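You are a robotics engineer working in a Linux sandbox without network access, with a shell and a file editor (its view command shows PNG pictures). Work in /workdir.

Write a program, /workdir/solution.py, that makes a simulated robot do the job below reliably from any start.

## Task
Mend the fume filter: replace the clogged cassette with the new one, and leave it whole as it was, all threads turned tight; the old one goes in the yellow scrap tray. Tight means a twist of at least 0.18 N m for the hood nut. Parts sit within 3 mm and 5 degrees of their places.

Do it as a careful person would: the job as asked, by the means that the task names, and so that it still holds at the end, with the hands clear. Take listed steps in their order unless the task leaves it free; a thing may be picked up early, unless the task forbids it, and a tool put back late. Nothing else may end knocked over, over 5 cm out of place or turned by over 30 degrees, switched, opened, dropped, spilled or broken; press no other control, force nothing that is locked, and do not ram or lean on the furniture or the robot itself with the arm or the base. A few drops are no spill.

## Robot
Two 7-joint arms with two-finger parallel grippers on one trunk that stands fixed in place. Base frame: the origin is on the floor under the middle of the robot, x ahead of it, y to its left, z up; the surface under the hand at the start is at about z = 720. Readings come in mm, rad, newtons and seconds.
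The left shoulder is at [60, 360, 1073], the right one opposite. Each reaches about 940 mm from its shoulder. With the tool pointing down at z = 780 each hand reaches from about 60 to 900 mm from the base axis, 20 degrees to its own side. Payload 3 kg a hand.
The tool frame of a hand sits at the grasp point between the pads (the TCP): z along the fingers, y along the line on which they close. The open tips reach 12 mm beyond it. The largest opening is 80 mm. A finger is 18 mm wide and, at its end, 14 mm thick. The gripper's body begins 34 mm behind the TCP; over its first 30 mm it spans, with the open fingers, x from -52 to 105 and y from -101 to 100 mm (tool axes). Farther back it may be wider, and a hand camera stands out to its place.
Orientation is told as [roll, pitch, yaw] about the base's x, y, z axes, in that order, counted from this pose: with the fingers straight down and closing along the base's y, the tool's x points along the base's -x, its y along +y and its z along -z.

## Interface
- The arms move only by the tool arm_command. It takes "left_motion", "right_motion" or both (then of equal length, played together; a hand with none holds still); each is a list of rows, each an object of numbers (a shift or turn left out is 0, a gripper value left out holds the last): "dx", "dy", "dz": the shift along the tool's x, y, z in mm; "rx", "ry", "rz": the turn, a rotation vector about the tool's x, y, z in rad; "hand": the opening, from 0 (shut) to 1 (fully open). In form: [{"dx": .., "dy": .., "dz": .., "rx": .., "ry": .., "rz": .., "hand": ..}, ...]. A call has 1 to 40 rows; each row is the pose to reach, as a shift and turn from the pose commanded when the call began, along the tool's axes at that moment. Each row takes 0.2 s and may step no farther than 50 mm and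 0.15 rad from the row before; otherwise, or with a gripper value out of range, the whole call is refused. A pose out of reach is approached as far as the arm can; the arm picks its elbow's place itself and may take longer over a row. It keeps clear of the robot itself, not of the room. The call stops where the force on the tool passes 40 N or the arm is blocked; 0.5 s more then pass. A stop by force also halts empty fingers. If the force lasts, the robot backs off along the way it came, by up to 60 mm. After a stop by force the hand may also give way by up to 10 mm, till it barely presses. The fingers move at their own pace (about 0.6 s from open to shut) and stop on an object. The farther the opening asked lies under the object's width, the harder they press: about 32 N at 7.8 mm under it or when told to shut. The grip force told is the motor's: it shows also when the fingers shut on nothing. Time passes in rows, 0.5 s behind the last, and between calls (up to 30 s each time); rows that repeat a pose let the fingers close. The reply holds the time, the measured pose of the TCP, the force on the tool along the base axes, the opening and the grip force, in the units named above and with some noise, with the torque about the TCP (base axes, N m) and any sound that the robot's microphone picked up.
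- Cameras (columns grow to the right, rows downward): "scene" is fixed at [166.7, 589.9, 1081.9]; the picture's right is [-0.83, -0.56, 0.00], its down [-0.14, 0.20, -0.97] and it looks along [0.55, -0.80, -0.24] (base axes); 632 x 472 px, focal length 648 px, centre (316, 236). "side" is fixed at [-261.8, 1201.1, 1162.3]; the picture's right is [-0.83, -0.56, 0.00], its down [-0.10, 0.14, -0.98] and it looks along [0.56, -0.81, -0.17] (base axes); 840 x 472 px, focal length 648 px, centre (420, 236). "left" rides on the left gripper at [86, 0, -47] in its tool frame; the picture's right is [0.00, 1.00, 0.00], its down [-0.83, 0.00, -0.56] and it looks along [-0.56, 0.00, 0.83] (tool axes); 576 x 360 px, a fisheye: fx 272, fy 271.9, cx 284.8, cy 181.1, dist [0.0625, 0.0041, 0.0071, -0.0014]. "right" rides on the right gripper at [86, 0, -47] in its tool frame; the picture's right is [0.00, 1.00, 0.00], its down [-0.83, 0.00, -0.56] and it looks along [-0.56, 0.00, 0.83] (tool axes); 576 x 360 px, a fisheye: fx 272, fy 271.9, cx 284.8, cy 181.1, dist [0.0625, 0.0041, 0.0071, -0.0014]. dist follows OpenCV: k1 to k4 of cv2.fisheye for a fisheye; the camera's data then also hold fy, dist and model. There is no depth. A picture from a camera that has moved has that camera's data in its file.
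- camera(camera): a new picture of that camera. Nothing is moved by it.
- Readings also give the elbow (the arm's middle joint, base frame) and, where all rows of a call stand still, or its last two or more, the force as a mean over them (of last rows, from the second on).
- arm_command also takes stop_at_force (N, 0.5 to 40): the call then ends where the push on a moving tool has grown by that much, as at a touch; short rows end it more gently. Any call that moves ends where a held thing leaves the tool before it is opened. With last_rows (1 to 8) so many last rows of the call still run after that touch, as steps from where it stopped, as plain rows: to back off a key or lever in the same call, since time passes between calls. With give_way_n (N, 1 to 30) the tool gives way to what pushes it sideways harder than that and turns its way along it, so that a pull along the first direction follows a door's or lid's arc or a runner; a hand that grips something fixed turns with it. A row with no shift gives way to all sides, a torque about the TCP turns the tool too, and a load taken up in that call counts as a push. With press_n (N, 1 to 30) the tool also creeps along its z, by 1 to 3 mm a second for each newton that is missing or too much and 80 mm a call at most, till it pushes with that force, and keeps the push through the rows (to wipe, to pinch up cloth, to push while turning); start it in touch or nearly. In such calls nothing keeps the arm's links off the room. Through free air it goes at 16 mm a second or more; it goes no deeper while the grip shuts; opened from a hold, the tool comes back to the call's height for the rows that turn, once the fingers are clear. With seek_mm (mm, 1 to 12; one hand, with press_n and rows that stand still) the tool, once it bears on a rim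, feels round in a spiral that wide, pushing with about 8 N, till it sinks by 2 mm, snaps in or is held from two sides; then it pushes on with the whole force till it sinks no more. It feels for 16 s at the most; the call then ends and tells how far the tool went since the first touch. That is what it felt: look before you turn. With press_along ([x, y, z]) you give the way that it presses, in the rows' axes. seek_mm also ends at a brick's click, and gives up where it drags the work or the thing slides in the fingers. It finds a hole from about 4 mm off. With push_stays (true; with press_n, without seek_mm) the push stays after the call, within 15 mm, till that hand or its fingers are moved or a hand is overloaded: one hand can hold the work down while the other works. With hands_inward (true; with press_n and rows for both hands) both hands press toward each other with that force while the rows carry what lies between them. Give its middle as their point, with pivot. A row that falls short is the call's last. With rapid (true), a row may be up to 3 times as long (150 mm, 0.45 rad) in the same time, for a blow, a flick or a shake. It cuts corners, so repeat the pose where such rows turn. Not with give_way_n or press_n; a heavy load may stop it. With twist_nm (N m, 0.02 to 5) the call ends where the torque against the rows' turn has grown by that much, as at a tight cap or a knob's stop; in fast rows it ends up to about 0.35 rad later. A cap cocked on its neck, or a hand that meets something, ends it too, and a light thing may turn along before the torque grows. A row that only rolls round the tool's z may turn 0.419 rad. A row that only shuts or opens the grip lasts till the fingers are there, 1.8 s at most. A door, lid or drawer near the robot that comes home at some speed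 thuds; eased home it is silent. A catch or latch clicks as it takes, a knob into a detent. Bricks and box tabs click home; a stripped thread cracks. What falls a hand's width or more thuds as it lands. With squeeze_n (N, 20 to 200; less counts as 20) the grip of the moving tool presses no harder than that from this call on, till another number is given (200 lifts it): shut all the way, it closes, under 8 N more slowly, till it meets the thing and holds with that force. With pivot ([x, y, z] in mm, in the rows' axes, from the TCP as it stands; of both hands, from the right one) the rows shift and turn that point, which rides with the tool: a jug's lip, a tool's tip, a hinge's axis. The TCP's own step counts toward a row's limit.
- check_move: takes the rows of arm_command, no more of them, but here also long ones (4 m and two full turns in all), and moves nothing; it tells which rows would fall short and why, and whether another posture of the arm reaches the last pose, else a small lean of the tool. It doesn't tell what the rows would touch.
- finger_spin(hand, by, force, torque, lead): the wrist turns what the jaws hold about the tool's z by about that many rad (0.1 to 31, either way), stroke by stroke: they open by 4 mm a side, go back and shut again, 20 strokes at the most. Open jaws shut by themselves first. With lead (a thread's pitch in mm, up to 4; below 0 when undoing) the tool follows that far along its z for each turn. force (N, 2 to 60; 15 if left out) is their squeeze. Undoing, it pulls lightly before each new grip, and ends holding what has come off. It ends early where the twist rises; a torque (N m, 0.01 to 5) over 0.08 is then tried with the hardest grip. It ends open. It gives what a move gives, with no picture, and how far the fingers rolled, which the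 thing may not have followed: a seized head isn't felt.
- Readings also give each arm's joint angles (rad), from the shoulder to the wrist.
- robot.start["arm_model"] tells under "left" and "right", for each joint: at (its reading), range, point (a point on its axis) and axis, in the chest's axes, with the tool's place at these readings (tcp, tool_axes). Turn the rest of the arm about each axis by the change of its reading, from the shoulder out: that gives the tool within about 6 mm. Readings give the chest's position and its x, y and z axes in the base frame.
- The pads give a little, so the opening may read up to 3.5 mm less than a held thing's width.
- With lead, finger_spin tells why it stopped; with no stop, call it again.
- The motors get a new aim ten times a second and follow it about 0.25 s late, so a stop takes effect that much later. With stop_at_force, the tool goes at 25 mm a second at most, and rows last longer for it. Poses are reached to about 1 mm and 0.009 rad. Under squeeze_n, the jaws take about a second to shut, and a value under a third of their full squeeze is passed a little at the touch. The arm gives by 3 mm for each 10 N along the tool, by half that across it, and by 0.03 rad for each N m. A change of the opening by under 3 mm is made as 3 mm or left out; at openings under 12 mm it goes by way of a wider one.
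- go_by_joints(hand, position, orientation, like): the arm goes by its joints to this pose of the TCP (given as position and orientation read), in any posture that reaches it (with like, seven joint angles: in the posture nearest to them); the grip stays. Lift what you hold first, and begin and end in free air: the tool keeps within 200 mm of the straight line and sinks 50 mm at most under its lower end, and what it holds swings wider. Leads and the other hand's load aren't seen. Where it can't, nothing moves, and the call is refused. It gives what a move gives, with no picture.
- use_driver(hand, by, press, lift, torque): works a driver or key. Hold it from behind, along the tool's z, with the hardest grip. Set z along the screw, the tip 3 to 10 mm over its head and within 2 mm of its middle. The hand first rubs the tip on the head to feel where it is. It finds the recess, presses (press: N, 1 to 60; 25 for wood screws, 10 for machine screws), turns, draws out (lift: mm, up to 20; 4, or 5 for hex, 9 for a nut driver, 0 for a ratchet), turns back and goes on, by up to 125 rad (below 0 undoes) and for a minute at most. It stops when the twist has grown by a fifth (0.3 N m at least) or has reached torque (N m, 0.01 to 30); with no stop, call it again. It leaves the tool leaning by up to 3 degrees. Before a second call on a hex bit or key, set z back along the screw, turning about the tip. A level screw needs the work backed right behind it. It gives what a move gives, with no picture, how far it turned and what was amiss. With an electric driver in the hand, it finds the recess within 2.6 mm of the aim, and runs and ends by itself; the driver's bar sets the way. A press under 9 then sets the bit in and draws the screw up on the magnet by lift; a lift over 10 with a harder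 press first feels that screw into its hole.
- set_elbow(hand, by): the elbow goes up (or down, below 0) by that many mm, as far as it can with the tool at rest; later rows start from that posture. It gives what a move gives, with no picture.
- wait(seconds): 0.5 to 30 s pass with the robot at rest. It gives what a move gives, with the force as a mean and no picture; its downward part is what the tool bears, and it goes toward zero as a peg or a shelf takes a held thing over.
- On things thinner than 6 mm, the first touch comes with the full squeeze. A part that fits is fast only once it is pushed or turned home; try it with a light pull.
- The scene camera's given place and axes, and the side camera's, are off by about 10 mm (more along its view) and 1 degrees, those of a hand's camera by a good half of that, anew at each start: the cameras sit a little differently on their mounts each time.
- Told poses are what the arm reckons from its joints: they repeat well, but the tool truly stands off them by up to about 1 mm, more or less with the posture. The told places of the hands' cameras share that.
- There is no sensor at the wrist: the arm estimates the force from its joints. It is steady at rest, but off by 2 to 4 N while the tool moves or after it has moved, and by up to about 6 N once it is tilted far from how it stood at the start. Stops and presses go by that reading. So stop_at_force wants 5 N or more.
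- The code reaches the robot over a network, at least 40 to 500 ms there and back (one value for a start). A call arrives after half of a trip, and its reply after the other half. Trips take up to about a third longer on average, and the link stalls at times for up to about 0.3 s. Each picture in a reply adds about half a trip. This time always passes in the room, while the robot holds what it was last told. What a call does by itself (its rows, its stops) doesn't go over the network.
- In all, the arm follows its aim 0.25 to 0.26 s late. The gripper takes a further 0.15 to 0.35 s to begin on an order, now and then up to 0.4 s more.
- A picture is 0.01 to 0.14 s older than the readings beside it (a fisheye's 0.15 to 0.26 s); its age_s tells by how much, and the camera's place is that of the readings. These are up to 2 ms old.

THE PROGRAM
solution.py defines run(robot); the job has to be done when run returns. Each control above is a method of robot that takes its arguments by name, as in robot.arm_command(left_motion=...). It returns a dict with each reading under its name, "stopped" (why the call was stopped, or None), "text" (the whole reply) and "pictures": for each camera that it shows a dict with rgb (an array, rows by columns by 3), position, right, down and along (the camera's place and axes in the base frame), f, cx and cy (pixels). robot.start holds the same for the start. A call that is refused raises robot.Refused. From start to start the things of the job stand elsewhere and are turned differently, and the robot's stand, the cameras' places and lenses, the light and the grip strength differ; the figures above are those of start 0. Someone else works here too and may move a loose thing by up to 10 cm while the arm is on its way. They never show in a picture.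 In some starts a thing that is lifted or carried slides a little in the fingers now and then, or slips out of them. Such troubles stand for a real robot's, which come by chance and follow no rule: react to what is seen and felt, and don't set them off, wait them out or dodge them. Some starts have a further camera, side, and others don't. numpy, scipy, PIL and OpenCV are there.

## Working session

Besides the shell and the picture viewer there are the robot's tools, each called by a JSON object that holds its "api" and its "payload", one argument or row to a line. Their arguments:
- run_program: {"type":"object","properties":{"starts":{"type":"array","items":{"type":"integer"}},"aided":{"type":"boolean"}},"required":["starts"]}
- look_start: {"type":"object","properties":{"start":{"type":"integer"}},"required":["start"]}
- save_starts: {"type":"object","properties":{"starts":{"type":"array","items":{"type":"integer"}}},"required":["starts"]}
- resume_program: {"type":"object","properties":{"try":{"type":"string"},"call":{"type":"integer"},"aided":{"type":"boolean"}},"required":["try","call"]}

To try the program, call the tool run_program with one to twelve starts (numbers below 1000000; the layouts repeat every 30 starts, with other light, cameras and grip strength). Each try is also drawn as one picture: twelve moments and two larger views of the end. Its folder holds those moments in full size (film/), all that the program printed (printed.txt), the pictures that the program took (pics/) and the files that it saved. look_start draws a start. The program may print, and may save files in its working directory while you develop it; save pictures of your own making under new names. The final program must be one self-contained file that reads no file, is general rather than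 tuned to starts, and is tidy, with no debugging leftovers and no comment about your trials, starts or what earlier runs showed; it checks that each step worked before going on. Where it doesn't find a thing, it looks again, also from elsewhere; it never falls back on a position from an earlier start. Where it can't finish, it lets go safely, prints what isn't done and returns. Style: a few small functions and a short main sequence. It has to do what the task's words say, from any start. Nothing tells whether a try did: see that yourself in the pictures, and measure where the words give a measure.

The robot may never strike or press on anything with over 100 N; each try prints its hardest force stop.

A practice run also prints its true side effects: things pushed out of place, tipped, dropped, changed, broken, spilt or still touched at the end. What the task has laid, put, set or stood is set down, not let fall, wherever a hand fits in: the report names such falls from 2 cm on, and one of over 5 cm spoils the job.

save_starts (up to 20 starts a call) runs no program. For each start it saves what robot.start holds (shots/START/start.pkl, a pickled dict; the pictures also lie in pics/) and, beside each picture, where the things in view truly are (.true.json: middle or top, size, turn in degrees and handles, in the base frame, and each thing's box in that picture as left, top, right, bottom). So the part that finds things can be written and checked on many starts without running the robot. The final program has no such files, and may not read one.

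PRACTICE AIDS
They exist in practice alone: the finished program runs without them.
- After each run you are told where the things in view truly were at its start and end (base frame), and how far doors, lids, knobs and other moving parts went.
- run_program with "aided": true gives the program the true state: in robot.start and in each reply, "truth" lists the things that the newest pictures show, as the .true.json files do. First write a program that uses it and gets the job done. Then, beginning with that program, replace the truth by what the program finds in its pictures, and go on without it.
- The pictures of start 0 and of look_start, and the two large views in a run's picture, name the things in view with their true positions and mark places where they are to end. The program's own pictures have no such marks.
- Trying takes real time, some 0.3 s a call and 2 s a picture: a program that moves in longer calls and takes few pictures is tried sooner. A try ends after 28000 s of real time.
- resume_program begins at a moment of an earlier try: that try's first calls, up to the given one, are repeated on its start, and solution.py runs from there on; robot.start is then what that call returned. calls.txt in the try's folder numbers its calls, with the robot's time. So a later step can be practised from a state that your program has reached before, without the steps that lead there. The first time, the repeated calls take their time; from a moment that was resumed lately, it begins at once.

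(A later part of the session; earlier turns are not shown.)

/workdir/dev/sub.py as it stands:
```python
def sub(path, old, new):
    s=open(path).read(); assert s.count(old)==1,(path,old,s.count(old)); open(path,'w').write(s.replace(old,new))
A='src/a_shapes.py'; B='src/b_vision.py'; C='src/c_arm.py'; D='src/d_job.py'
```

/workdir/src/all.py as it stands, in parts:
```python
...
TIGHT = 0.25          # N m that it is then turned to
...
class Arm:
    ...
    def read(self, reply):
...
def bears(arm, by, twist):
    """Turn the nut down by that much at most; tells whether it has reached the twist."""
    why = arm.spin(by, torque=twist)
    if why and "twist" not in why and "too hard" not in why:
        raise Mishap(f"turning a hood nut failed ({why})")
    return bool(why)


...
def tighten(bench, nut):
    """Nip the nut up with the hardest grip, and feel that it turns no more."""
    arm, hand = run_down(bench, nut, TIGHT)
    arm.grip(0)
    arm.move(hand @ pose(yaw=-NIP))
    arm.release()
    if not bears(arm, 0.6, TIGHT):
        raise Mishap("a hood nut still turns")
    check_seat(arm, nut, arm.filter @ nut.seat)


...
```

{"api": "run_program", "payload": {
  "starts": [220,214],
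  "aided": true
}}

```text
start 220: the program ran to its end; ended at 78 s after 73 calls; force stops 0; side effects: none; picture: runs/047_start220/film.png
truly, at the start (base frame, mm): carbon cassette middle [675.0, 70.0, 780.0], turned -90.0 degrees; new cassette middle [609.0, 242.0, 730.0], turned 165.0 degrees; fleece cassette middle [675.0, 70.0, 820.0], turned -90.0 degrees; inlet hood middle [675.0, 70.0, 847.0], turned -90.0 degrees; hood nut middle [675.0, 136.0, 845.0], turned -90.0 degrees; hood nut middle [675.0, 4.0, 845.0], turned -90.0 degrees; clogged cassette middle [675.0, 70.0, 800.0], turned -90.0 degrees; yellow scrap tray top [537.0, -174.0, 724.0], turned -98.0 degrees; yellow scrap tray middle [537.0, -174.0, 732.0], turned -98.0 degrees; vacuum former sheet frame middle [605.0, -630.0, 1023.0], slid to 190.0 (shut 0.0, open 190.0); leaflet middle [859.0, -95.0, 853.0], turned -90.0 degrees; whale rib middle [574.0, 458.0, 750.0], turned -90.0 degrees
truly, at the end (base frame, mm): carbon cassette middle [675.0, 70.0, 780.0], turned -90.0 degrees; new cassette middle [609.0, 242.0, 730.0], turned 165.0 degrees; fleece cassette middle [675.0, 70.0, 820.0], turned -90.0 degrees; inlet hood middle [675.0, 70.0, 847.0], turned -90.0 degrees; hood nut middle [675.0, 136.0, 845.0], turned -107.0 degrees; hood nut middle [675.0, 4.0, 845.0], turned -63.0 degrees; clogged cassette middle [675.0, 70.0, 800.0], turned -90.0 degrees; yellow scrap tray top [537.0, -174.0, 724.0], turned -98.0 degrees; leaflet middle [859.0, -95.0, 853.0], turned -90.0 degrees; yellow scrap tray middle [537.0, -174.0, 732.0], turned -98.0 degrees; digit tube middle [999.0, -20.0, 759.0], turned 100.0 degrees; digit tube middle [999.0, 30.0, 759.0], turned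 105.0 degrees; dot lamp middle [999.0, 80.0, 748.0], turned 90.0 degrees; vacuum former sheet frame middle [605.0, -630.0, 1023.0], slid to 190.0 (shut 0.0, open 190.0); tube holder middle [1025.0, 5.0, 727.0], turned 90.0 degrees; digit tube middle [1051.0, -20.0, 759.0], turned 70.0 degrees
truly, parts that move: vacuum former sheet frame slides from 0 (shut) to 190 (open) mm: 190 at the start, 190 to 190 on the way, 190 at the end
[([675.0, 136.0, 845.0], -90.0), ([675.0, 4.0, 845.0], -90.0)]
tight -0:0.01/-90 -2:0.18/-92 -4:0.02/-94 -6:0.17/-96 -8:0.09/-97 -10:0.10/-99 -12:-0.07/-101 -14:-0.17/-103 -16:0.01/-105 -18:0.09/-107
undo  0:0.05/-90 2:0.07/-88 4:0.12/-86 6:-0.02/-84 8:0.09/-82 10:0.22/-80 12:0.10/-78 14:-0.08/-76 16:-0.02/-75 18:0.05/-72 20:0.01/-71 22:-0.08/-68 24:-0.18/-67 26:-0.03/-64 28:-0.03/-63

start 214: the program ran to its end; ended at 78 s after 73 calls; force stops 0; side effects: none; picture: runs/047_start214/film.png
truly, at the start (base frame, mm): carbon cassette middle [675.0, 20.0, 780.0], turned -90.0 degrees; new cassette middle [604.0, 214.0, 730.0], turned 143.0 degrees; fleece cassette middle [675.0, 20.0, 820.0], turned -90.0 degrees; inlet hood middle [675.0, 20.0, 847.0], turned -90.0 degrees; hood nut middle [675.0, 86.0, 845.0], turned -90.0 degrees; hood nut middle [675.0, -46.0, 845.0], turned -90.0 degrees; clogged cassette middle [675.0, 20.0, 800.0], turned -90.0 degrees; yellow scrap tray top [600.0, -201.0, 724.0], turned -123.0 degrees; whale rib middle [574.0, 408.0, 750.0], turned -90.0 degrees; whale rib middle [575.0, 444.0, 770.0], turned -90.0 degrees; yellow scrap tray middle [600.0, -201.0, 732.0], turned -123.0 degrees
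truly, at the end (base frame, mm): carbon cassette middle [675.0, 20.0, 780.0], turned -90.0 degrees; new cassette middle [604.0, 214.0, 730.0], turned 143.0 degrees; fleece cassette middle [675.0, 20.0, 820.0], turned -90.0 degrees; inlet hood middle [675.0, 20.0, 847.0], turned -90.0 degrees; hood nut middle [675.0, 86.0, 845.0], turned -107.0 degrees; hood nut middle [675.0, -46.0, 845.0], turned -63.0 degrees; clogged cassette middle [675.0, 20.0, 800.0], turned -90.0 degrees; yellow scrap tray top [600.0, -201.0, 724.0], turned -123.0 degrees; leaflet middle [859.0, -145.0, 853.0], turned -90.0 degrees; yellow scrap tray middle [600.0, -201.0, 732.0], turned -123.0 degrees; digit tube middle [999.0, -70.0, 759.0], turned 100.0 degrees; digit tube middle [999.0, -20.0, 759.0], turned 105.0 degrees; dot lamp middle [999.0, 30.0, 748.0], turned 90.0 degrees; tube holder middle [1025.0, -45.0, 727.0], turned 90.0 degrees; whale rib middle [575.0, 444.0, 770.0], turned -90.0 degrees; digit tube middle [1051.0, -70.0, 759.0], turned 70.0 degrees
truly, parts that move: vacuum former sheet frame slides from 0 (shut) to 190 (open) mm: 190 at the start, 190 to 190 on the way, 190 at the end
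[([675.0, 86.0, 845.0], -90.0), ([675.0, -46.0, 845.0], -90.0)]
tight 0:0.15/-90 -2:0.25/-92 -4:0.18/-94 -6:0.10/-96 -8:0.16/-98 -10:0.09/-99 -12:0.32/-101 -14:0.35/-103 -16:0.17/-105 -18:0.06/-107
undo  -0:-0.22/-90 2:-0.28/-88 4:-0.06/-86 6:-0.12/-84 8:-0.28/-82 10:-0.18/-80 12:-0.07/-78 14:-0.28/-77 16:-0.08/-74 18:-0.04/-73 20:0.02/-71 22:-0.03/-68 24:-0.12/-67 26:-0.06/-64 28:0.02/-63
```

```bash
cd /workdir; for r in 020 021 028 030 037 042 044; do echo "$r runs $(ls -d runs/${r}_* | wc -l) still-turns $(cat runs/${r}_*/printed.txt | grep -c 'still turns')"; done; echo; for r in 020 037 044; do echo $r; grep -h "spin 0.6" runs/${r}_*/log.txt | awk '{printf "%s ", $6}'; echo; done; for s in 218 222; do grep -B6 "still turns" runs/044_start$s/log.txt | grep "spin\|still" | cut -c1-140; done; grep -h "spin 31" runs/044*/log.txt | grep -o "\[[0-9.]* [-0-9.]* [0-9.]*\]" | awk '{print $3}' | tr -d ']' | sort -n | sed -n '1,5p;$p'
```

```text
020 runs 12 still-turns 0
021 runs 12 still-turns 0
028 runs 4 still-turns 1
030 runs 12 still-turns 2
037 runs 6 still-turns 1
042 runs 3 still-turns 0
044 runs 12 still-turns 5

020
0.035 0.384 0.035 0.262 0.035 0.262 0.035 0.017 0.035 0.314 0.017 0.017 0.035 0.017 0.017 0.017 0.017 0.0 0.017 0.017 0.017 0.332 0.017 0.332 0.017 0.157 0.017 0.017 0.035 0.017 0.384 0.035 0.017 0.593 0.035 0.017 0.14 
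037
0.017 0.0 0.157 0.262 0.332 0.017 0.017 0.175 0.157 0.017 0.017 0.0 0.017 0.017 0.332 0.593 0.332 0.017 0.262 0.017 0.314 
044
0.035 0.017 0.262 0.017 0.0 0.035 0.017 0.175 0.262 0.017 0.314 0.593 0.593 0.262 0.017 0.017 0.017 0.017 0.262 0.017 0.262 0.017 0.262 0.035 0.262 0.244 0.314 0.593 0.017 0.262 0.593 0.017 0.209 0.017 0.332 0.314 0.017 0.017 0.017 0.017 0.017 0.017 0.017 0.0 0.593 0.017 0.017 0.017 0.175 0.017 0.0 0.157 0.14 
1516.1 #381   spin 31 rolled 0.384 2 the twist at the wrist rose to the torqu [775.4 -46.6 856.9][0.0 -0.3 151.8] [] 
1530.4 #386   spin 0.6 rolled 0.593 1  [775.3 -46.8 856.9][0.0 0.1 121.1] [] 
1530.4 #386 !! Mishap a hood nut still turns in tighten
1654.9 #422   spin 31 rolled 0.017 2 the twist at the wrist rose to the torqu [775.5 -45.7 857.2][0.0 -0.2 58.6] [] 
1674.7 #427   spin 0.6 rolled 0.593 2  [775.9 -46.1 856.7][0.0 0.0 0.1] [] 
1674.7 #427 !! Mishap a hood nut still turns in tighten
1280.5 #338   spin 31 rolled 13.247 7  [774.7 3.7 855.2][0.4 -0.2 -98.6] [] 
1333.8 #340   spin 31 rolled 6.58 7 the twist at the wrist rose to the torqu [774.7 3.5 855.7][0.2 -0.2 -47.3] [] 
1357.4 #347   spin 31 rolled 0.593 2 the twist at the wrist rose to the torqu [773.5 135.1 857.3][0.0 -0.1 18.7] [] 
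1368.9 #352   spin 0.6 rolled 0.593 1  [773.2 136.4 856.1][0.0 0.0 -58.0] [] 
1368.9 #352 !! Mishap a hood nut still turns in tighten
1.4
10.7
15.7
18.1
18.7
858.8
```

```bash
cd /workdir; python3 - <<'E'
exec(open('dev/sub.py').read())
sub(D,'bears(arm, 0.6, TIGHT)','bears(arm, 1.2, TIGHT)')
E
./build.sh dev; cp src/*.py dev/src_v6/; cp src/all.py dev/final_v6.py; for s in 218 222; do grep -B4 -A6 "slipped" runs/044_start$s/log.txt | grep -v "search\|go short" | cut -c1-150; done
```

```text
 636.2 #128   locate fleece cassette [774.3 20.6 830.0][0.0 0.0 90.0] no truth
 644.0 #131   lower False off [-0.0 -0.0 0.3] F[-0.5 -0.7 0.3] M[-0.04 0.03 0.19] w 80.1 
 648.4 #133 STOP stopped in row 7 (left hand): the held thing left the tool; the commanded pose is now the measured one
 648.4 #133 !! Mishap the fleece cassette slipped out of the fingers in move
 648.4 #133 --- recover fleece cassette
 652.5 #137   locate fleece cassette [774.2 21.1 830.0][0.0 0.0 90.4] no truth
 652.5 #137 carry left grip [4.0 -0.0 -1.0][0.0 0.0 180.0] goal [699.6 240.7 740.0][0.0 0.0 120.0] ease 10.0 set_down
--
 773.6 #194 carry left grip [-20.0 0.0 -1.0][0.0 0.0 0.0] goal [774.7 20.8 810.0][0.0 0.0 -90.0] ease 9.0 put_on_rods
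 786.3 #199   locate new cassette [774.0 394.1 740.0][0.0 0.0 87.7] no truth
 792.9 #202   lower False off [0.1 -0.3 0.6] F[-0.9 -1.6 -0.3] M[0.14 -0.13 0.11] w 80.1 
 797.2 #204 STOP stopped in row 6 (left hand): the held thing left the tool; the commanded pose is now the measured one
 797.2 #204 !! Mishap the new cassette slipped out of the fingers in move
 797.2 #204 --- recover new cassette
 802.1 #208   locate new cassette [772.7 392.1 740.0][0.0 0.0 86.4] no truth
 634.0 #153   locate clogged cassette [773.9 69.9 810.0][0.0 0.0 90.1] no truth
 640.7 #156   lower False off [0.4 -0.6 -0.1] F[0.1 0.5 1.0] M[-0.11 -0.19 0.09] w 80.0 
 645.2 #158 STOP stopped in row 10 (left hand): the held thing left the tool; the commanded pose is now the measured one
 645.2 #158 !! Mishap the clogged cassette slipped out of the fingers in move
 645.2 #158 --- recover clogged cassette
 647.8 #161   locate clogged cassette [773.9 69.5 810.0][0.0 0.0 90.1] no truth
 657.6 #165   locate scrap tray [718.7 -188.4 745.0][0.0 0.0 87.8] no truth
 657.6 #165 carry left grip [4.0 -0.0 -1.0][0.0 0.0 180.0] goal [649.1 -20.4 740.0][0.0 0.0 -179.8] ease 10.0 set_down
```

{"api": "run_program", "payload": {
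  "starts": [224,225,226,227,228,229,230,231,232,233,234,235]
}}

```text
start 224: the program ran to its end; ended at 1631 s after 415 calls; force stops 0; side effects: none; picture: runs/048_start224/film.png
truly, at the start (base frame, mm): carbon cassette middle [675.0, 170.0, 780.0], turned -90.0 degrees; new cassette middle [658.0, 455.0, 730.0], turned 101.0 degrees; fleece cassette middle [675.0, 170.0, 820.0], turned -90.0 degrees; inlet hood middle [675.0, 170.0, 847.0], turned -90.0 degrees; hood nut middle [675.0, 236.0, 845.0], turned -90.0 degrees; hood nut middle [675.0, 104.0, 845.0], turned -90.0 degrees; clogged cassette middle [675.0, 170.0, 800.0], turned -90.0 degrees; yellow scrap tray top [630.0, -68.0, 724.0], turned -65.0 degrees; yellow scrap tray middle [630.0, -68.0, 732.0], turned -65.0 degrees; whale rib middle [574.0, 558.0, 750.0], turned -90.0 degrees; whale rib middle [575.0, 594.0, 770.0], turned -90.0 degrees
truly, at the end (base frame, mm): carbon cassette middle [675.0, 170.0, 780.0], turned -90.0 degrees; new cassette middle [675.0, 171.0, 800.0], turned -90.0 degrees; fleece cassette middle [676.0, 169.0, 820.0], turned -90.0 degrees; inlet hood middle [676.0, 170.0, 847.0], turned -90.0 degrees; hood nut middle [675.0, 236.0, 845.0], turned 39.0 degrees; hood nut middle [675.0, 104.0, 845.0], turned -127.0 degrees; clogged cassette middle [629.0, -69.0, 734.0], turned -66.0 degrees; yellow scrap tray top [630.0, -68.0, 724.0], turned -65.0 degrees; vacuum former sheet frame middle [605.0, -530.0, 1023.0], slid to 190.0 (shut 0.0, open 190.0)
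truly, parts that move: vacuum former sheet frame slides from 0 (shut) to 190 (open) mm: 190 at the start, 190 to 190 on the way, 190 at the end
Trying again: the new cassette has moved.
Trying again: a hood nut still turns.
Trying again: a hood nut still turns.
Trying again: a hood nut still turns.

start 225: the program ran to its end; ended at 1513 s after 368 calls; force stops 0; side effects: none; picture: runs/048_start225/film.png
truly, at the start (base frame, mm): carbon cassette middle [675.0, 20.0, 780.0], turned -90.0 degrees; new cassette middle [578.0, 231.0, 730.0], turned 165.0 degrees; fleece cassette middle [675.0, 20.0, 820.0], turned -90.0 degrees; inlet hood middle [675.0, 20.0, 847.0], turned -90.0 degrees; hood nut middle [675.0, 86.0, 845.0], turned -90.0 degrees; hood nut middle [675.0, -46.0, 845.0], turned -90.0 degrees; clogged cassette middle [675.0, 20.0, 800.0], turned -90.0 degrees; yellow scrap tray top [644.0, -232.0, 724.0], turned -119.0 degrees; yellow scrap tray middle [644.0, -232.0, 732.0], turned -119.0 degrees; whale rib middle [574.0, 408.0, 750.0], turned -90.0 degrees; whale rib middle [575.0, 444.0, 770.0], turned -90.0 degrees
truly, at the end (base frame, mm): carbon cassette middle [675.0, 20.0, 780.0], turned -90.0 degrees; new cassette middle [676.0, 20.0, 800.0], turned 90.0 degrees; fleece cassette middle [676.0, 20.0, 820.0], turned -90.0 degrees; inlet hood middle [676.0, 19.0, 847.0], turned -90.0 degrees; hood nut middle [675.0, 86.0, 845.0], turned -141.0 degrees; hood nut middle [675.0, -46.0, 845.0], turned -139.0 degrees; clogged cassette middle [645.0, -232.0, 734.0], turned -119.0 degrees; yellow scrap tray top [644.0, -232.0, 724.0], turned -119.0 degrees; whale rib middle [575.0, 444.0, 770.0], turned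 -90.0 degrees; whale rib middle [574.0, 408.0, 750.0], turned -90.0 degrees; vacuum former sheet frame middle [605.0, -680.0, 1023.0], slid to 190.0 (shut 0.0, open 190.0); whale rib middle [575.0, 480.0, 757.0], turned -90.0 degrees; whale rib middle [575.0, 552.0, 766.0], turned -90.0 degrees; whale rib middle [575.0, 516.0, 743.0], turned -90.0 degrees; rib comb middle [575.0, 480.0, 729.0], turned -90.0 degrees
truly, parts that move: vacuum former sheet frame slides from 0 (shut) to 190 (open) mm: 190 at the start, 190 to 190 on the way, 190 at the end

start 226: the program ran to its end; ended at 1462 s after 362 calls; force stops 0; side effects: none; picture: runs/048_start226/film.png
truly, at the start (base frame, mm): carbon cassette middle [675.0, 120.0, 780.0], turned -90.0 degrees; new cassette middle [593.0, 308.0, 730.0], turned 37.0 degrees; fleece cassette middle [675.0, 120.0, 820.0], turned -90.0 degrees; inlet hood middle [675.0, 120.0, 847.0], turned -90.0 degrees; hood nut middle [675.0, 186.0, 845.0], turned -90.0 degrees; hood nut middle [675.0, 54.0, 845.0], turned -90.0 degrees; clogged cassette middle [675.0, 120.0, 800.0], turned -90.0 degrees; yellow scrap tray top [610.0, -87.0, 724.0], turned -67.0 degrees; yellow scrap tray middle [610.0, -87.0, 732.0], turned -67.0 degrees; whale rib middle [575.0, 544.0, 770.0], turned -90.0 degrees; leaflet middle [859.0, -39.0, 853.0], turned -90.0 degrees; whale rib middle [574.0, 508.0, 750.0], turned -90.0 degrees; leaflet middle [861.0, 400.0, 853.0], turned 90.0 degrees
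truly, at the end (base frame, mm): carbon cassette middle [675.0, 120.0, 780.0], turned -90.0 degrees; new cassette middle [675.0, 119.0, 800.0], turned -90.0 degrees; fleece cassette middle [675.0, 120.0, 820.0], turned -90.0 degrees; inlet hood middle [674.0, 120.0, 847.0], turned -90.0 degrees; hood nut middle [675.0, 186.0, 845.0], turned -138.0 degrees; hood nut middle [675.0, 54.0, 845.0], turned -142.0 degrees; clogged cassette middle [606.0, -87.0, 734.0], turned -67.0 degrees; yellow scrap tray top [608.0, -88.0, 724.0], turned -67.0 degrees; vacuum former sheet frame middle [605.0, -580.0, 1023.0], slid to 190.0 (shut 0.0, open 190.0); whale rib middle [575.0, 544.0, 770.0], turned -90.0 degrees; whale rib middle [574.0, 508.0, 750.0], turned -90.0 degrees
truly, parts that move: vacuum former sheet frame slides from 0 (shut) to 190 (open) mm: 190 at the start, 190 to 190 on the way, 190 at the end

start 227: the program ran to its end; ended at 1666 s after 403 calls; force stops 0; side effects: none; picture: runs/048_start227/film.png
truly, at the start (base frame, mm): carbon cassette middle [775.0, 70.0, 780.0], turned -90.0 degrees; new cassette middle [719.0, 246.0, 730.0], turned -97.0 degrees; fleece cassette middle [775.0, 70.0, 820.0], turned -90.0 degrees; inlet hood middle [775.0, 70.0, 847.0], turned -90.0 degrees; hood nut middle [775.0, 136.0, 845.0], turned -90.0 degrees; hood nut middle [775.0, 4.0, 845.0], turned -90.0 degrees; clogged cassette middle [775.0, 70.0, 800.0], turned -90.0 degrees; yellow scrap tray top [780.0, -156.0, 724.0], turned -85.0 degrees; vacuum former sheet frame middle [705.0, -630.0, 1023.0], slid to 190.0 (shut 0.0, open 190.0); whale rib middle [675.0, 494.0, 770.0], turned -90.0 degrees; whale rib middle [674.0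, 458.0, 750.0], turned -90.0 degrees; yellow scrap tray middle [780.0, -156.0, 732.0], turned -85.0 degrees; whale rib middle [675.0, 530.0, 757.0], turned -90.0 degrees
truly, at the end (base frame, mm): carbon cassette middle [775.0, 70.0, 780.0], turned -90.0 degrees; new cassette middle [776.0, 70.0, 800.0], turned -90.0 degrees; fleece cassette middle [775.0, 70.0, 820.0], turned -90.0 degrees; inlet hood middle [775.0, 70.0, 847.0], turned -90.0 degrees; hood nut middle [775.0, 136.0, 845.0], turned 168.0 degrees; hood nut middle [775.0, 4.0, 845.0], turned -130.0 degrees; clogged cassette middle [779.0, -157.0, 734.0], turned 95.0 degrees; yellow scrap tray top [780.0, -157.0, 724.0], turned -85.0 degrees; vacuum former sheet frame middle [705.0, -630.0, 1023.0], slid to 190.0 (shut 0.0, open 190.0)
truly, parts that move: vacuum former sheet frame slides from 0 (shut) to 190 (open) mm: 190 at the start, 190 to 190 on the way, 190 at the end
Trying again: the fleece cassette slipped out of the fingers.
Trying again: something lies where the clogged cassette was to go.

start 228: the program ran to its end; ended at 1601 s after 372 calls; force stops 0; side effects: none; picture: runs/048_start228/film.png
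truly, at the start (base frame, mm): carbon cassette middle [725.0, 20.0, 780.0], turned -90.0 degrees; new cassette middle [611.0, 208.0, 730.0], turned -174.0 degrees; fleece cassette middle [725.0, 20.0, 820.0], turned -90.0 degrees; inlet hood middle [725.0, 20.0, 847.0], turned -90.0 degrees; hood nut middle [725.0, 86.0, 845.0], turned -90.0 degrees; hood nut middle [725.0, -46.0, 845.0], turned -90.0 degrees; clogged cassette middle [725.0, 20.0, 800.0], turned -90.0 degrees; yellow scrap tray top [711.0, -225.0, 724.0], turned -95.0 degrees; yellow scrap tray middle [711.0, -225.0, 732.0], turned -95.0 degrees; whale rib middle [624.0, 408.0, 750.0], turned -90.0 degrees; whale rib middle [625.0, 444.0, 770.0], turned -90.0 degrees
truly, at the end (base frame, mm): carbon cassette middle [725.0, 20.0, 780.0], turned -90.0 degrees; new cassette middle [725.0, 20.0, 800.0], turned 90.0 degrees; fleece cassette middle [725.0, 19.0, 820.0], turned -90.0 degrees; inlet hood middle [726.0, 20.0, 847.0], turned -90.0 degrees; hood nut middle [725.0, 86.0, 845.0], turned -128.0 degrees; hood nut middle [725.0, -46.0, 845.0], turned -128.0 degrees; clogged cassette middle [712.0, -225.0, 734.0], turned -95.0 degrees; yellow scrap tray top [712.0, -225.0, 724.0], turned -95.0 degrees; whale rib middle [625.0, 444.0, 770.0], turned -90.0 degrees; whale rib middle [624.0, 408.0, 750.0], turned -90.0 degrees; vacuum former sheet frame middle [655.0, -680.0, 1023.0], slid to 190.0 (shut 0.0, open 190.0); whale rib middle [625.0, 480.0, 757.0], turned -90.0 degrees
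truly, parts that move: vacuum former sheet frame slides from 0 (shut) to 190 (open) mm: 190 at the start, 190 to 190 on the way, 190 at the end
Trying again: the hood nut has moved.

start 229: the program ran to its end; ended at 1539 s after 356 calls; force stops 0; side effects: none; picture: runs/048_start229/film.png
truly, at the start (base frame, mm): carbon cassette middle [725.0, 120.0, 780.0], turned -90.0 degrees; new cassette middle [617.0, 255.0, 730.0], turned 87.0 degrees; fleece cassette middle [725.0, 120.0, 820.0], turned -90.0 degrees; inlet hood middle [725.0, 120.0, 847.0], turned -90.0 degrees; hood nut middle [725.0, 186.0, 845.0], turned -90.0 degrees; hood nut middle [725.0, 54.0, 845.0], turned -90.0 degrees; clogged cassette middle [725.0, 120.0, 800.0], turned -90.0 degrees; yellow scrap tray top [697.0, -124.0, 724.0], turned -107.0 degrees; vacuum former sheet frame middle [655.0, -580.0, 1023.0], slid to 190.0 (shut 0.0, open 190.0); yellow scrap tray middle [697.0, -124.0, 732.0], turned -107.0 degrees
truly, at the end (base frame, mm): carbon cassette middle [725.0, 120.0, 780.0], turned -90.0 degrees; new cassette middle [725.0, 119.0, 800.0], turned 90.0 degrees; fleece cassette middle [725.0, 120.0, 820.0], turned -90.0 degrees; inlet hood middle [725.0, 119.0, 847.0], turned -90.0 degrees; hood nut middle [725.0, 186.0, 845.0], turned -130.0 degrees; hood nut middle [725.0, 54.0, 845.0], turned -130.0 degrees; clogged cassette middle [699.0, -113.0, 734.0], turned -107.0 degrees; yellow scrap tray top [696.0, -123.0, 724.0], turned -107.0 degrees; vacuum former sheet frame middle [655.0, -580.0, 1023.0], slid to 190.0 (shut 0.0, open 190.0)
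truly, parts that move: vacuum former sheet frame slides from 0 (shut) to 190 (open) mm: 190 at the start, 190 to 190 on the way, 190 at the end

start 230: the program ran to its end; ended at 1524 s after 365 calls; force stops 0; side effects: none; picture: runs/048_start230/film.png
truly, at the start (base frame, mm): carbon cassette middle [775.0, -30.0, 780.0], turned -90.0 degrees; new cassette middle [734.0, 196.0, 730.0], turned 168.0 degrees; fleece cassette middle [775.0, -30.0, 820.0], turned -90.0 degrees; inlet hood middle [775.0, -30.0, 847.0], turned -90.0 degrees; hood nut middle [775.0, 36.0, 845.0], turned -90.0 degrees; hood nut middle [775.0, -96.0, 845.0], turned -90.0 degrees; clogged cassette middle [775.0, -30.0, 800.0], turned -90.0 degrees; yellow scrap tray top [669.0, -174.0, 724.0], turned -70.0 degrees; whale rib middle [675.0, 394.0, 770.0], turned -90.0 degrees; whale rib middle [674.0, 358.0, 750.0], turned -90.0 degrees
truly, at the end (base frame, mm): carbon cassette middle [775.0, -30.0, 780.0], turned -90.0 degrees; new cassette middle [775.0, -30.0, 800.0], turned 90.0 degrees; fleece cassette middle [774.0, -30.0, 820.0], turned -90.0 degrees; inlet hood middle [774.0, -30.0, 847.0], turned -90.0 degrees; hood nut middle [775.0, 36.0, 845.0], turned -135.0 degrees; hood nut middle [775.0, -96.0, 845.0], turned -127.0 degrees; clogged cassette middle [667.0, -175.0, 734.0], turned -70.0 degrees; yellow scrap tray top [669.0, -174.0, 724.0], turned -70.0 degrees; whale rib middle [675.0, 394.0, 770.0], turned -90.0 degrees

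start 231: the program ran to its end; ended at 397 s after 111 calls; force stops 0; side effects: none; picture: runs/048_start231/film.png
truly, at the start (base frame, mm): carbon cassette middle [825.0, 170.0, 780.0], turned -90.0 degrees; new cassette middle [811.0, 479.0, 730.0], turned -87.0 degrees; fleece cassette middle [825.0, 170.0, 820.0], turned -90.0 degrees; inlet hood middle [825.0, 170.0, 847.0], turned -90.0 degrees; hood nut middle [825.0, 236.0, 845.0], turned -90.0 degrees; hood nut middle [825.0, 104.0, 845.0], turned -90.0 degrees; clogged cassette middle [825.0, 170.0, 800.0], turned -90.0 degrees; yellow scrap tray top [723.0, -84.0, 724.0], turned -102.0 degrees; yellow scrap tray middle [723.0, -84.0, 732.0], turned -102.0 degrees
truly, at the end (base frame, mm): carbon cassette middle [825.0, 170.0, 780.0], turned -90.0 degrees; new cassette middle [811.0, 479.0, 730.0], turned -87.0 degrees; fleece cassette middle [825.0, 170.0, 820.0], turned -90.0 degrees; inlet hood middle [825.0, 170.0, 847.0], turned -90.0 degrees; hood nut middle [888.0, 341.0, 727.0], turned -30.0 degrees; hood nut middle [825.0, 104.0, 845.0], turned -90.0 degrees; clogged cassette middle [825.0, 170.0, 800.0], turned -90.0 degrees; yellow scrap tray top [723.0, -84.0, 724.0], turned -102.0 degrees; vacuum former sheet frame middle [755.0, -530.0, 1023.0], slid to 190.0 (shut 0.0, open 190.0)
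truly, parts that move: vacuum former sheet frame slides from 0 (shut) to 190 (open) mm: 190 at the start, 190 to 190 on the way, 190 at the end
Trying again: the hood nut slipped out of the fingers.
Trying again: the left hand did not get where it was sent.
Trying again: the left hand did not get where it was sent.
Trying again: the left hand did not get where it was sent.
Trying again: the left hand did not get where it was sent.
Trying again: the left hand did not get where it was sent.
Trying again: the left hand did not get where it was sent.
Trying again: the left hand did not get where it was sent.
Stopped: no try with the hood nut worked. Not done: park the hood nut, park the hood nut, park the inlet hood, park the fleece cassette, scrap the clogged cassette, refit the new cassette, refit the fleece cassette, refit the inlet hood, refit the hood nut, refit the hood nut, run down the hood nut, run down the hood nut, tighten the hood nut, tighten the hood nut, tighten the hood nut, tighten the hood nut.

start 232: the program ran to its end; ended at 1503 s after 358 calls; force stops 0; side effects: none; picture: runs/048_start232/film.png
truly, at the start (base frame, mm): carbon cassette middle [725.0, 120.0, 780.0], turned -90.0 degrees; new cassette middle [616.0, 304.0, 730.0], turned 115.0 degrees; fleece cassette middle [725.0, 120.0, 820.0], turned -90.0 degrees; inlet hood middle [725.0, 120.0, 847.0], turned -90.0 degrees; hood nut middle [725.0, 186.0, 845.0], turned -90.0 degrees; hood nut middle [725.0, 54.0, 845.0], turned -90.0 degrees; clogged cassette middle [725.0, 120.0, 800.0], turned -90.0 degrees; yellow scrap tray top [675.0, -95.0, 724.0], turned -91.0 degrees; whale rib middle [624.0, 508.0, 750.0], turned -90.0 degrees; yellow scrap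 tray middle [675.0, -95.0, 732.0], turned -91.0 degrees; whale rib middle [625.0, 544.0, 770.0], turned -90.0 degrees; whale rib middle [625.0, 580.0, 757.0], turned -90.0 degrees; vacuum former sheet frame middle [655.0, -580.0, 1023.0], slid to 190.0 (shut 0.0, open 190.0); rib comb middle [625.0, 580.0, 729.0], turned -90.0 degrees
truly, at the end (base frame, mm): carbon cassette middle [725.0, 120.0, 780.0], turned -90.0 degrees; new cassette middle [725.0, 120.0, 800.0], turned 90.0 degrees; fleece cassette middle [725.0, 119.0, 820.0], turned -90.0 degrees; inlet hood middle [724.0, 120.0, 847.0], turned -90.0 degrees; hood nut middle [725.0, 186.0, 845.0], turned -133.0 degrees; hood nut middle [725.0, 54.0, 845.0], turned -101.0 degrees; clogged cassette middle [672.0, -93.0, 734.0], turned -91.0 degrees; yellow scrap tray top [674.0, -95.0, 724.0], turned -91.0 degrees; vacuum former sheet frame middle [655.0, -580.0, 1023.0], slid to 190.0 (shut 0.0, open 190.0)
truly, parts that move: vacuum former sheet frame slides from 0 (shut) to 190 (open) mm: 190 at the start, 190 to 190 on the way, 190 at the end

start 233: the program ran to its end; ended at 1557 s after 401 calls; force stops 0; side effects: none; picture: runs/048_start233/film.png
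truly, at the start (base frame, mm): carbon cassette middle [725.0, 170.0, 780.0], turned -90.0 degrees; new cassette middle [704.0, 419.0, 730.0], turned 80.0 degrees; fleece cassette middle [725.0, 170.0, 820.0], turned -90.0 degrees; inlet hood middle [725.0, 170.0, 847.0], turned -90.0 degrees; hood nut middle [725.0, 236.0, 845.0], turned -90.0 degrees; hood nut middle [725.0, 104.0, 845.0], turned -90.0 degrees; clogged cassette middle [725.0, 170.0, 800.0], turned -90.0 degrees; yellow scrap tray top [692.0, -44.0, 724.0], turned -103.0 degrees; yellow scrap tray middle [692.0, -44.0, 732.0], turned -103.0 degrees; leaflet middle [893.0, 1.0, 853.0], turned -91.0 degrees; vacuum former sheet frame middle [655.0, -530.0, 1023.0], slid to 190.0 (shut 0.0, open 190.0); whale rib middle [624.0, 558.0, 750.0], turned -90.0 degrees; whale rib middle [625.0, 594.0, 770.0], turned -90.0 degrees
truly, at the end (base frame, mm): carbon cassette middle [725.0, 170.0, 780.0], turned -90.0 degrees; new cassette middle [726.0, 170.0, 800.0], turned 90.0 degrees; fleece cassette middle [726.0, 171.0, 820.0], turned -90.0 degrees; inlet hood middle [726.0, 170.0, 847.0], turned -90.0 degrees; hood nut middle [725.0, 236.0, 845.0], turned -128.0 degrees; hood nut middle [725.0, 104.0, 845.0], turned -142.0 degrees; clogged cassette middle [692.0, -45.0, 734.0], turned -104.0 degrees; yellow scrap tray top [692.0, -44.0, 724.0], turned -103.0 degrees; vacuum former sheet frame middle [655.0, -530.0, 1023.0], slid to 190.0 (shut 0.0, open 190.0)
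truly, parts that move: vacuum former sheet frame slides from 0 (shut) to 190 (open) mm: 190 at the start, 190 to 190 on the way, 190 at the end
Trying again: something lies where the fleece cassette was to go.
Trying again: something lies where the fleece cassette was to go.
Trying again: a hood nut still turns.

start 234: the program ran to its end; ended at 1508 s after 366 calls; force stops 0; side effects: none; picture: runs/048_start234/film.png
truly, at the start (base frame, mm): carbon cassette middle [775.0, 20.0, 780.0], turned -90.0 degrees; new cassette middle [717.0, 204.0, 730.0], turned 77.0 degrees; fleece cassette middle [775.0, 20.0, 820.0], turned -90.0 degrees; inlet hood middle [775.0, 20.0, 847.0], turned -90.0 degrees; hood nut middle [775.0, 86.0, 845.0], turned -90.0 degrees; hood nut middle [775.0, -46.0, 845.0], turned -90.0 degrees; clogged cassette middle [775.0, 20.0, 800.0], turned -90.0 degrees; yellow scrap tray top [661.0, -206.0, 724.0], turned -117.0 degrees; yellow scrap tray middle [661.0, -206.0, 732.0], turned -117.0 degrees; whale rib middle [674.0, 408.0, 750.0], turned -90.0 degrees; whale rib middle [675.0, 444.0, 770.0], turned -90.0 degrees; whale rib middle [675.0, 480.0, 757.0], turned -90.0 degrees
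truly, at the end (base frame, mm): carbon cassette middle [775.0, 20.0, 780.0], turned -90.0 degrees; new cassette middle [775.0, 21.0, 800.0], turned 90.0 degrees; fleece cassette middle [775.0, 19.0, 820.0], turned -90.0 degrees; inlet hood middle [775.0, 19.0, 847.0], turned -90.0 degrees; hood nut middle [775.0, 86.0, 845.0], turned -136.0 degrees; hood nut middle [775.0, -46.0, 845.0], turned -141.0 degrees; clogged cassette middle [662.0, -207.0, 734.0], turned -117.0 degrees; yellow scrap tray top [662.0, -206.0, 724.0], turned -117.0 degrees

start 235: the program ran to its end; ended at 1578 s after 393 calls; force stops 0; side effects: none; picture: runs/048_start235/film.png
truly, at the start (base frame, mm): carbon cassette middle [775.0, 70.0, 780.0], turned -90.0 degrees; new cassette middle [737.0, 299.0, 730.0], turned 0.0 degrees; fleece cassette middle [775.0, 70.0, 820.0], turned -90.0 degrees; inlet hood middle [775.0, 70.0, 847.0], turned -90.0 degrees; hood nut middle [775.0, 136.0, 845.0], turned -90.0 degrees; hood nut middle [775.0, 4.0, 845.0], turned -90.0 degrees; clogged cassette middle [775.0, 70.0, 800.0], turned -90.0 degrees; yellow scrap tray top [722.0, -156.0, 724.0], turned -124.0 degrees; vacuum former sheet frame middle [705.0, -630.0, 1023.0], slid to 190.0 (shut 0.0, open 190.0); yellow scrap tray middle [722.0, -156.0, 732.0], turned -124.0 degrees; whale rib middle [674.0, 458.0, 750.0], turned -90.0 degrees; whale rib middle [675.0, 494.0, 770.0], turned -90.0 degrees
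truly, at the end (base frame, mm): carbon cassette middle [775.0, 70.0, 780.0], turned -90.0 degrees; new cassette middle [775.0, 69.0, 800.0], turned -90.0 degrees; fleece cassette middle [775.0, 70.0, 820.0], turned -90.0 degrees; inlet hood middle [775.0, 70.0, 847.0], turned -90.0 degrees; hood nut middle [775.0, 136.0, 845.0], turned -133.0 degrees; hood nut middle [775.0, 4.0, 845.0], turned -151.0 degrees; clogged cassette middle [721.0, -156.0, 734.0], turned -124.0 degrees; yellow scrap tray top [722.0, -156.0, 724.0], turned -124.0 degrees; vacuum former sheet frame middle [705.0, -630.0, 1023.0], slid to 190.0 (shut 0.0, open 190.0)
truly, parts that move: vacuum former sheet frame slides from 0 (shut) to 190 (open) mm: 190 at the start, 190 to 190 on the way, 190 at the end
Trying again: the fingers missed the hood nut.
```

```bash
cd /workdir; ls; wc -l src/*.py; cat runs/048_start231/log.txt | tail -80
```

```text
build.sh
dev
m.py
mont.py
ov.py
pics
runs
shots
solution.py
src
start0
t1.py
t10.py
t11.py
t12.py
t13.py
t14.py
t2.py
t20.py
t21.py
t22.py
t23.py
t3.py
t30.py
t31.py
t32.py
t33.py
t34.py
t4.py
t40.py
t5.py
t6.py
t7.py
t8.py
t9.py
v
  195 src/a_shapes.py
  958 src/all.py
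  125 src/b_vision.py
  127 src/c_arm.py
  511 src/d_job.py
 1916 total
   1.1 #2    search z 865 span 450 -> 0.49
  40.4 #21 mount 11 11 [-2.95 -6.66 -2.02 0.03 -0.05 0.00] filter [823.8 171.8 720.0][0.0 0.0 90.4]
  42.2 #23   locate scrap tray [726.6 -80.9 745.0][0.0 0.0 78.5] no truth
  77.7 #42 mount 12 12 [2.05 3.11 2.67 -0.71 0.12 0.01] filter [824.1 171.7 720.0][0.0 0.0 90.4]
  79.7 #44    search z 810 span 450 -> 0.15
  79.7 #44    search z 866 span 450 -> 0.19
  79.7 #44   locate new cassette [808.5 480.1 740.0][0.0 0.0 93.6] no truth
  79.7 #44 ===== park hood nut
  79.7 #44 carry left grip [0.0 0.0 2.0][0.0 0.0 -150.0] goal [808.2 321.6 735.0][0.0 0.0 60.4] ease 10.0 set_down
  96.3 #48    search z 735 span 130 -> 0.33
  96.3 #48   locate hood nut [824.2 237.7 853.0][0.0 0.0 90.4] no truth
 101.2 #51   lower False off [0.2 -0.6 0.3] F[-0.3 0.8 -1.2] M[0.00 -0.11 0.01] w 49.0 
 103.9 #53   move {'stop_at_force': 6} True [824.9 237.5 855.3][0.3 0.2 -59.9] F[2.1 -0.4 -1.4] M[0.14 -0.10 0.07] w 25.0
 170.2 #54   spin -31 rolled -15.359 6  [825.3 237.2 858.1][0.4 -0.1 100.7] [] 
 173.0 #56   move {'stop_at_force': 6} True [825.3 237.2 858.1][0.4 -0.1 100.7] F[-0.2 1.9 -1.1] M[-0.04 0.01 -0.05] w 25.0
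 247.9 #57   spin -31 rolled -15.708 6  [825.1 237.8 860.3][0.1 0.6 101.1] [] 
 250.7 #59   move {'stop_at_force': 6} True [825.1 237.8 860.3][0.1 0.6 101.1] F[-0.6 -0.1 -1.1] M[0.10 -0.05 0.02] w 25.0
 295.7 #60   spin -31 rolled -9.425 4 it has come off its thread and is still  [824.9 237.5 867.1][-0.5 1.0 101.2] [] 
 297.2 #61   taken F[0.0 0.9 -0.5] M[0.01 0.03 -0.02] w 25.0 no truth
 307.5 #64 SOUND ['heard: thud']
 307.5 #64 !! Mishap the hood nut slipped out of the fingers in move
 307.5 #64 --- recover hood nut
 311.5 #68   locate hood nut [884.9 343.6 735.0][0.0 0.0 60.1] no truth
 311.5 #68   way_out left [0.0 0.0 12.0][0.0 0.0 -120.0] goal [817.3 361.7 735.0][0.0 0.0 60.1] ease -26.6
 316.0 #69 !! Mishap the left hand did not get where it was sent in go
 316.0 #69 --- recover hood nut
 318.8 #72   locate hood nut [885.4 342.6 735.0][0.0 0.0 60.1] no truth
 320.5 #74   locate hood nut [885.5 342.7 735.0][0.0 0.0 60.1] no truth
 322.1 #76    search z 740 span 130 -> 0.10
 327.8 #79   locate new cassette [810.5 480.0 740.0][0.0 0.0 93.6] no truth
 332.2 #81    search z 745 span 130 -> 0.51
 332.2 #81   locate scrap tray [732.6 -65.4 745.0][0.0 0.0 78.9] no truth
 332.2 #81   way_out left [0.0 0.0 12.0][0.0 0.0 -120.0] goal [817.8 360.8 735.0][0.0 0.0 60.1] ease -27.2
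 338.0 #82 !! Mishap the left hand did not get where it was sent in go
 338.0 #82 --- recover hood nut
 340.6 #85   locate hood nut [885.5 343.0 735.0][0.0 0.0 60.1] no truth
 340.6 #85   way_out left [0.0 0.0 12.0][0.0 0.0 -120.0] goal [817.9 361.1 735.0][0.0 0.0 60.1] ease -27.2
 346.9 #86 !! Mishap the left hand did not get where it was sent in go
 346.9 #86 --- recover hood nut
 351.5 #90   locate hood nut [885.3 343.0 735.0][0.0 0.0 60.1] no truth
 351.5 #90   way_out left [0.0 0.0 12.0][0.0 0.0 -120.0] goal [817.6 361.2 735.0][0.0 0.0 60.1] ease -27.0
 357.5 #91 !! Mishap the left hand did not get where it was sent in go
 357.5 #91 --- recover hood nut
 362.1 #95   locate hood nut [885.6 342.8 735.0][0.0 0.0 60.1] no truth
 362.1 #95   way_out left [0.0 0.0 12.0][0.0 0.0 -120.0] goal [818.0 360.9 735.0][0.0 0.0 60.1] ease -27.3
 368.2 #96 !! Mishap the left hand did not get where it was sent in go
 368.2 #96 --- recover hood nut
 371.9 #100   locate hood nut [885.7 343.2 735.0][0.0 0.0 60.1] no truth
 371.9 #100   way_out left [0.0 0.0 12.0][0.0 0.0 -120.0] goal [818.1 361.3 735.0][0.0 0.0 60.1] ease -27.4
 378.0 #101 !! Mishap the left hand did not get where it was sent in go
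 378.0 #101 --- recover hood nut
 381.7 #105   locate hood nut [885.9 342.8 735.0][0.0 0.0 60.1] no truth
 381.7 #105   way_out left [0.0 0.0 12.0][0.0 0.0 -120.0] goal [818.2 360.9 735.0][0.0 0.0 60.1] ease -27.6
 387.8 #106 !! Mishap the left hand did not get where it was sent in go
 387.8 #106 !! Stuck no try with the hood nut worked in persist
 397.3 #111 END last goal [380.0 -350.0 1100.0][0.0 0.0 0.0]
```

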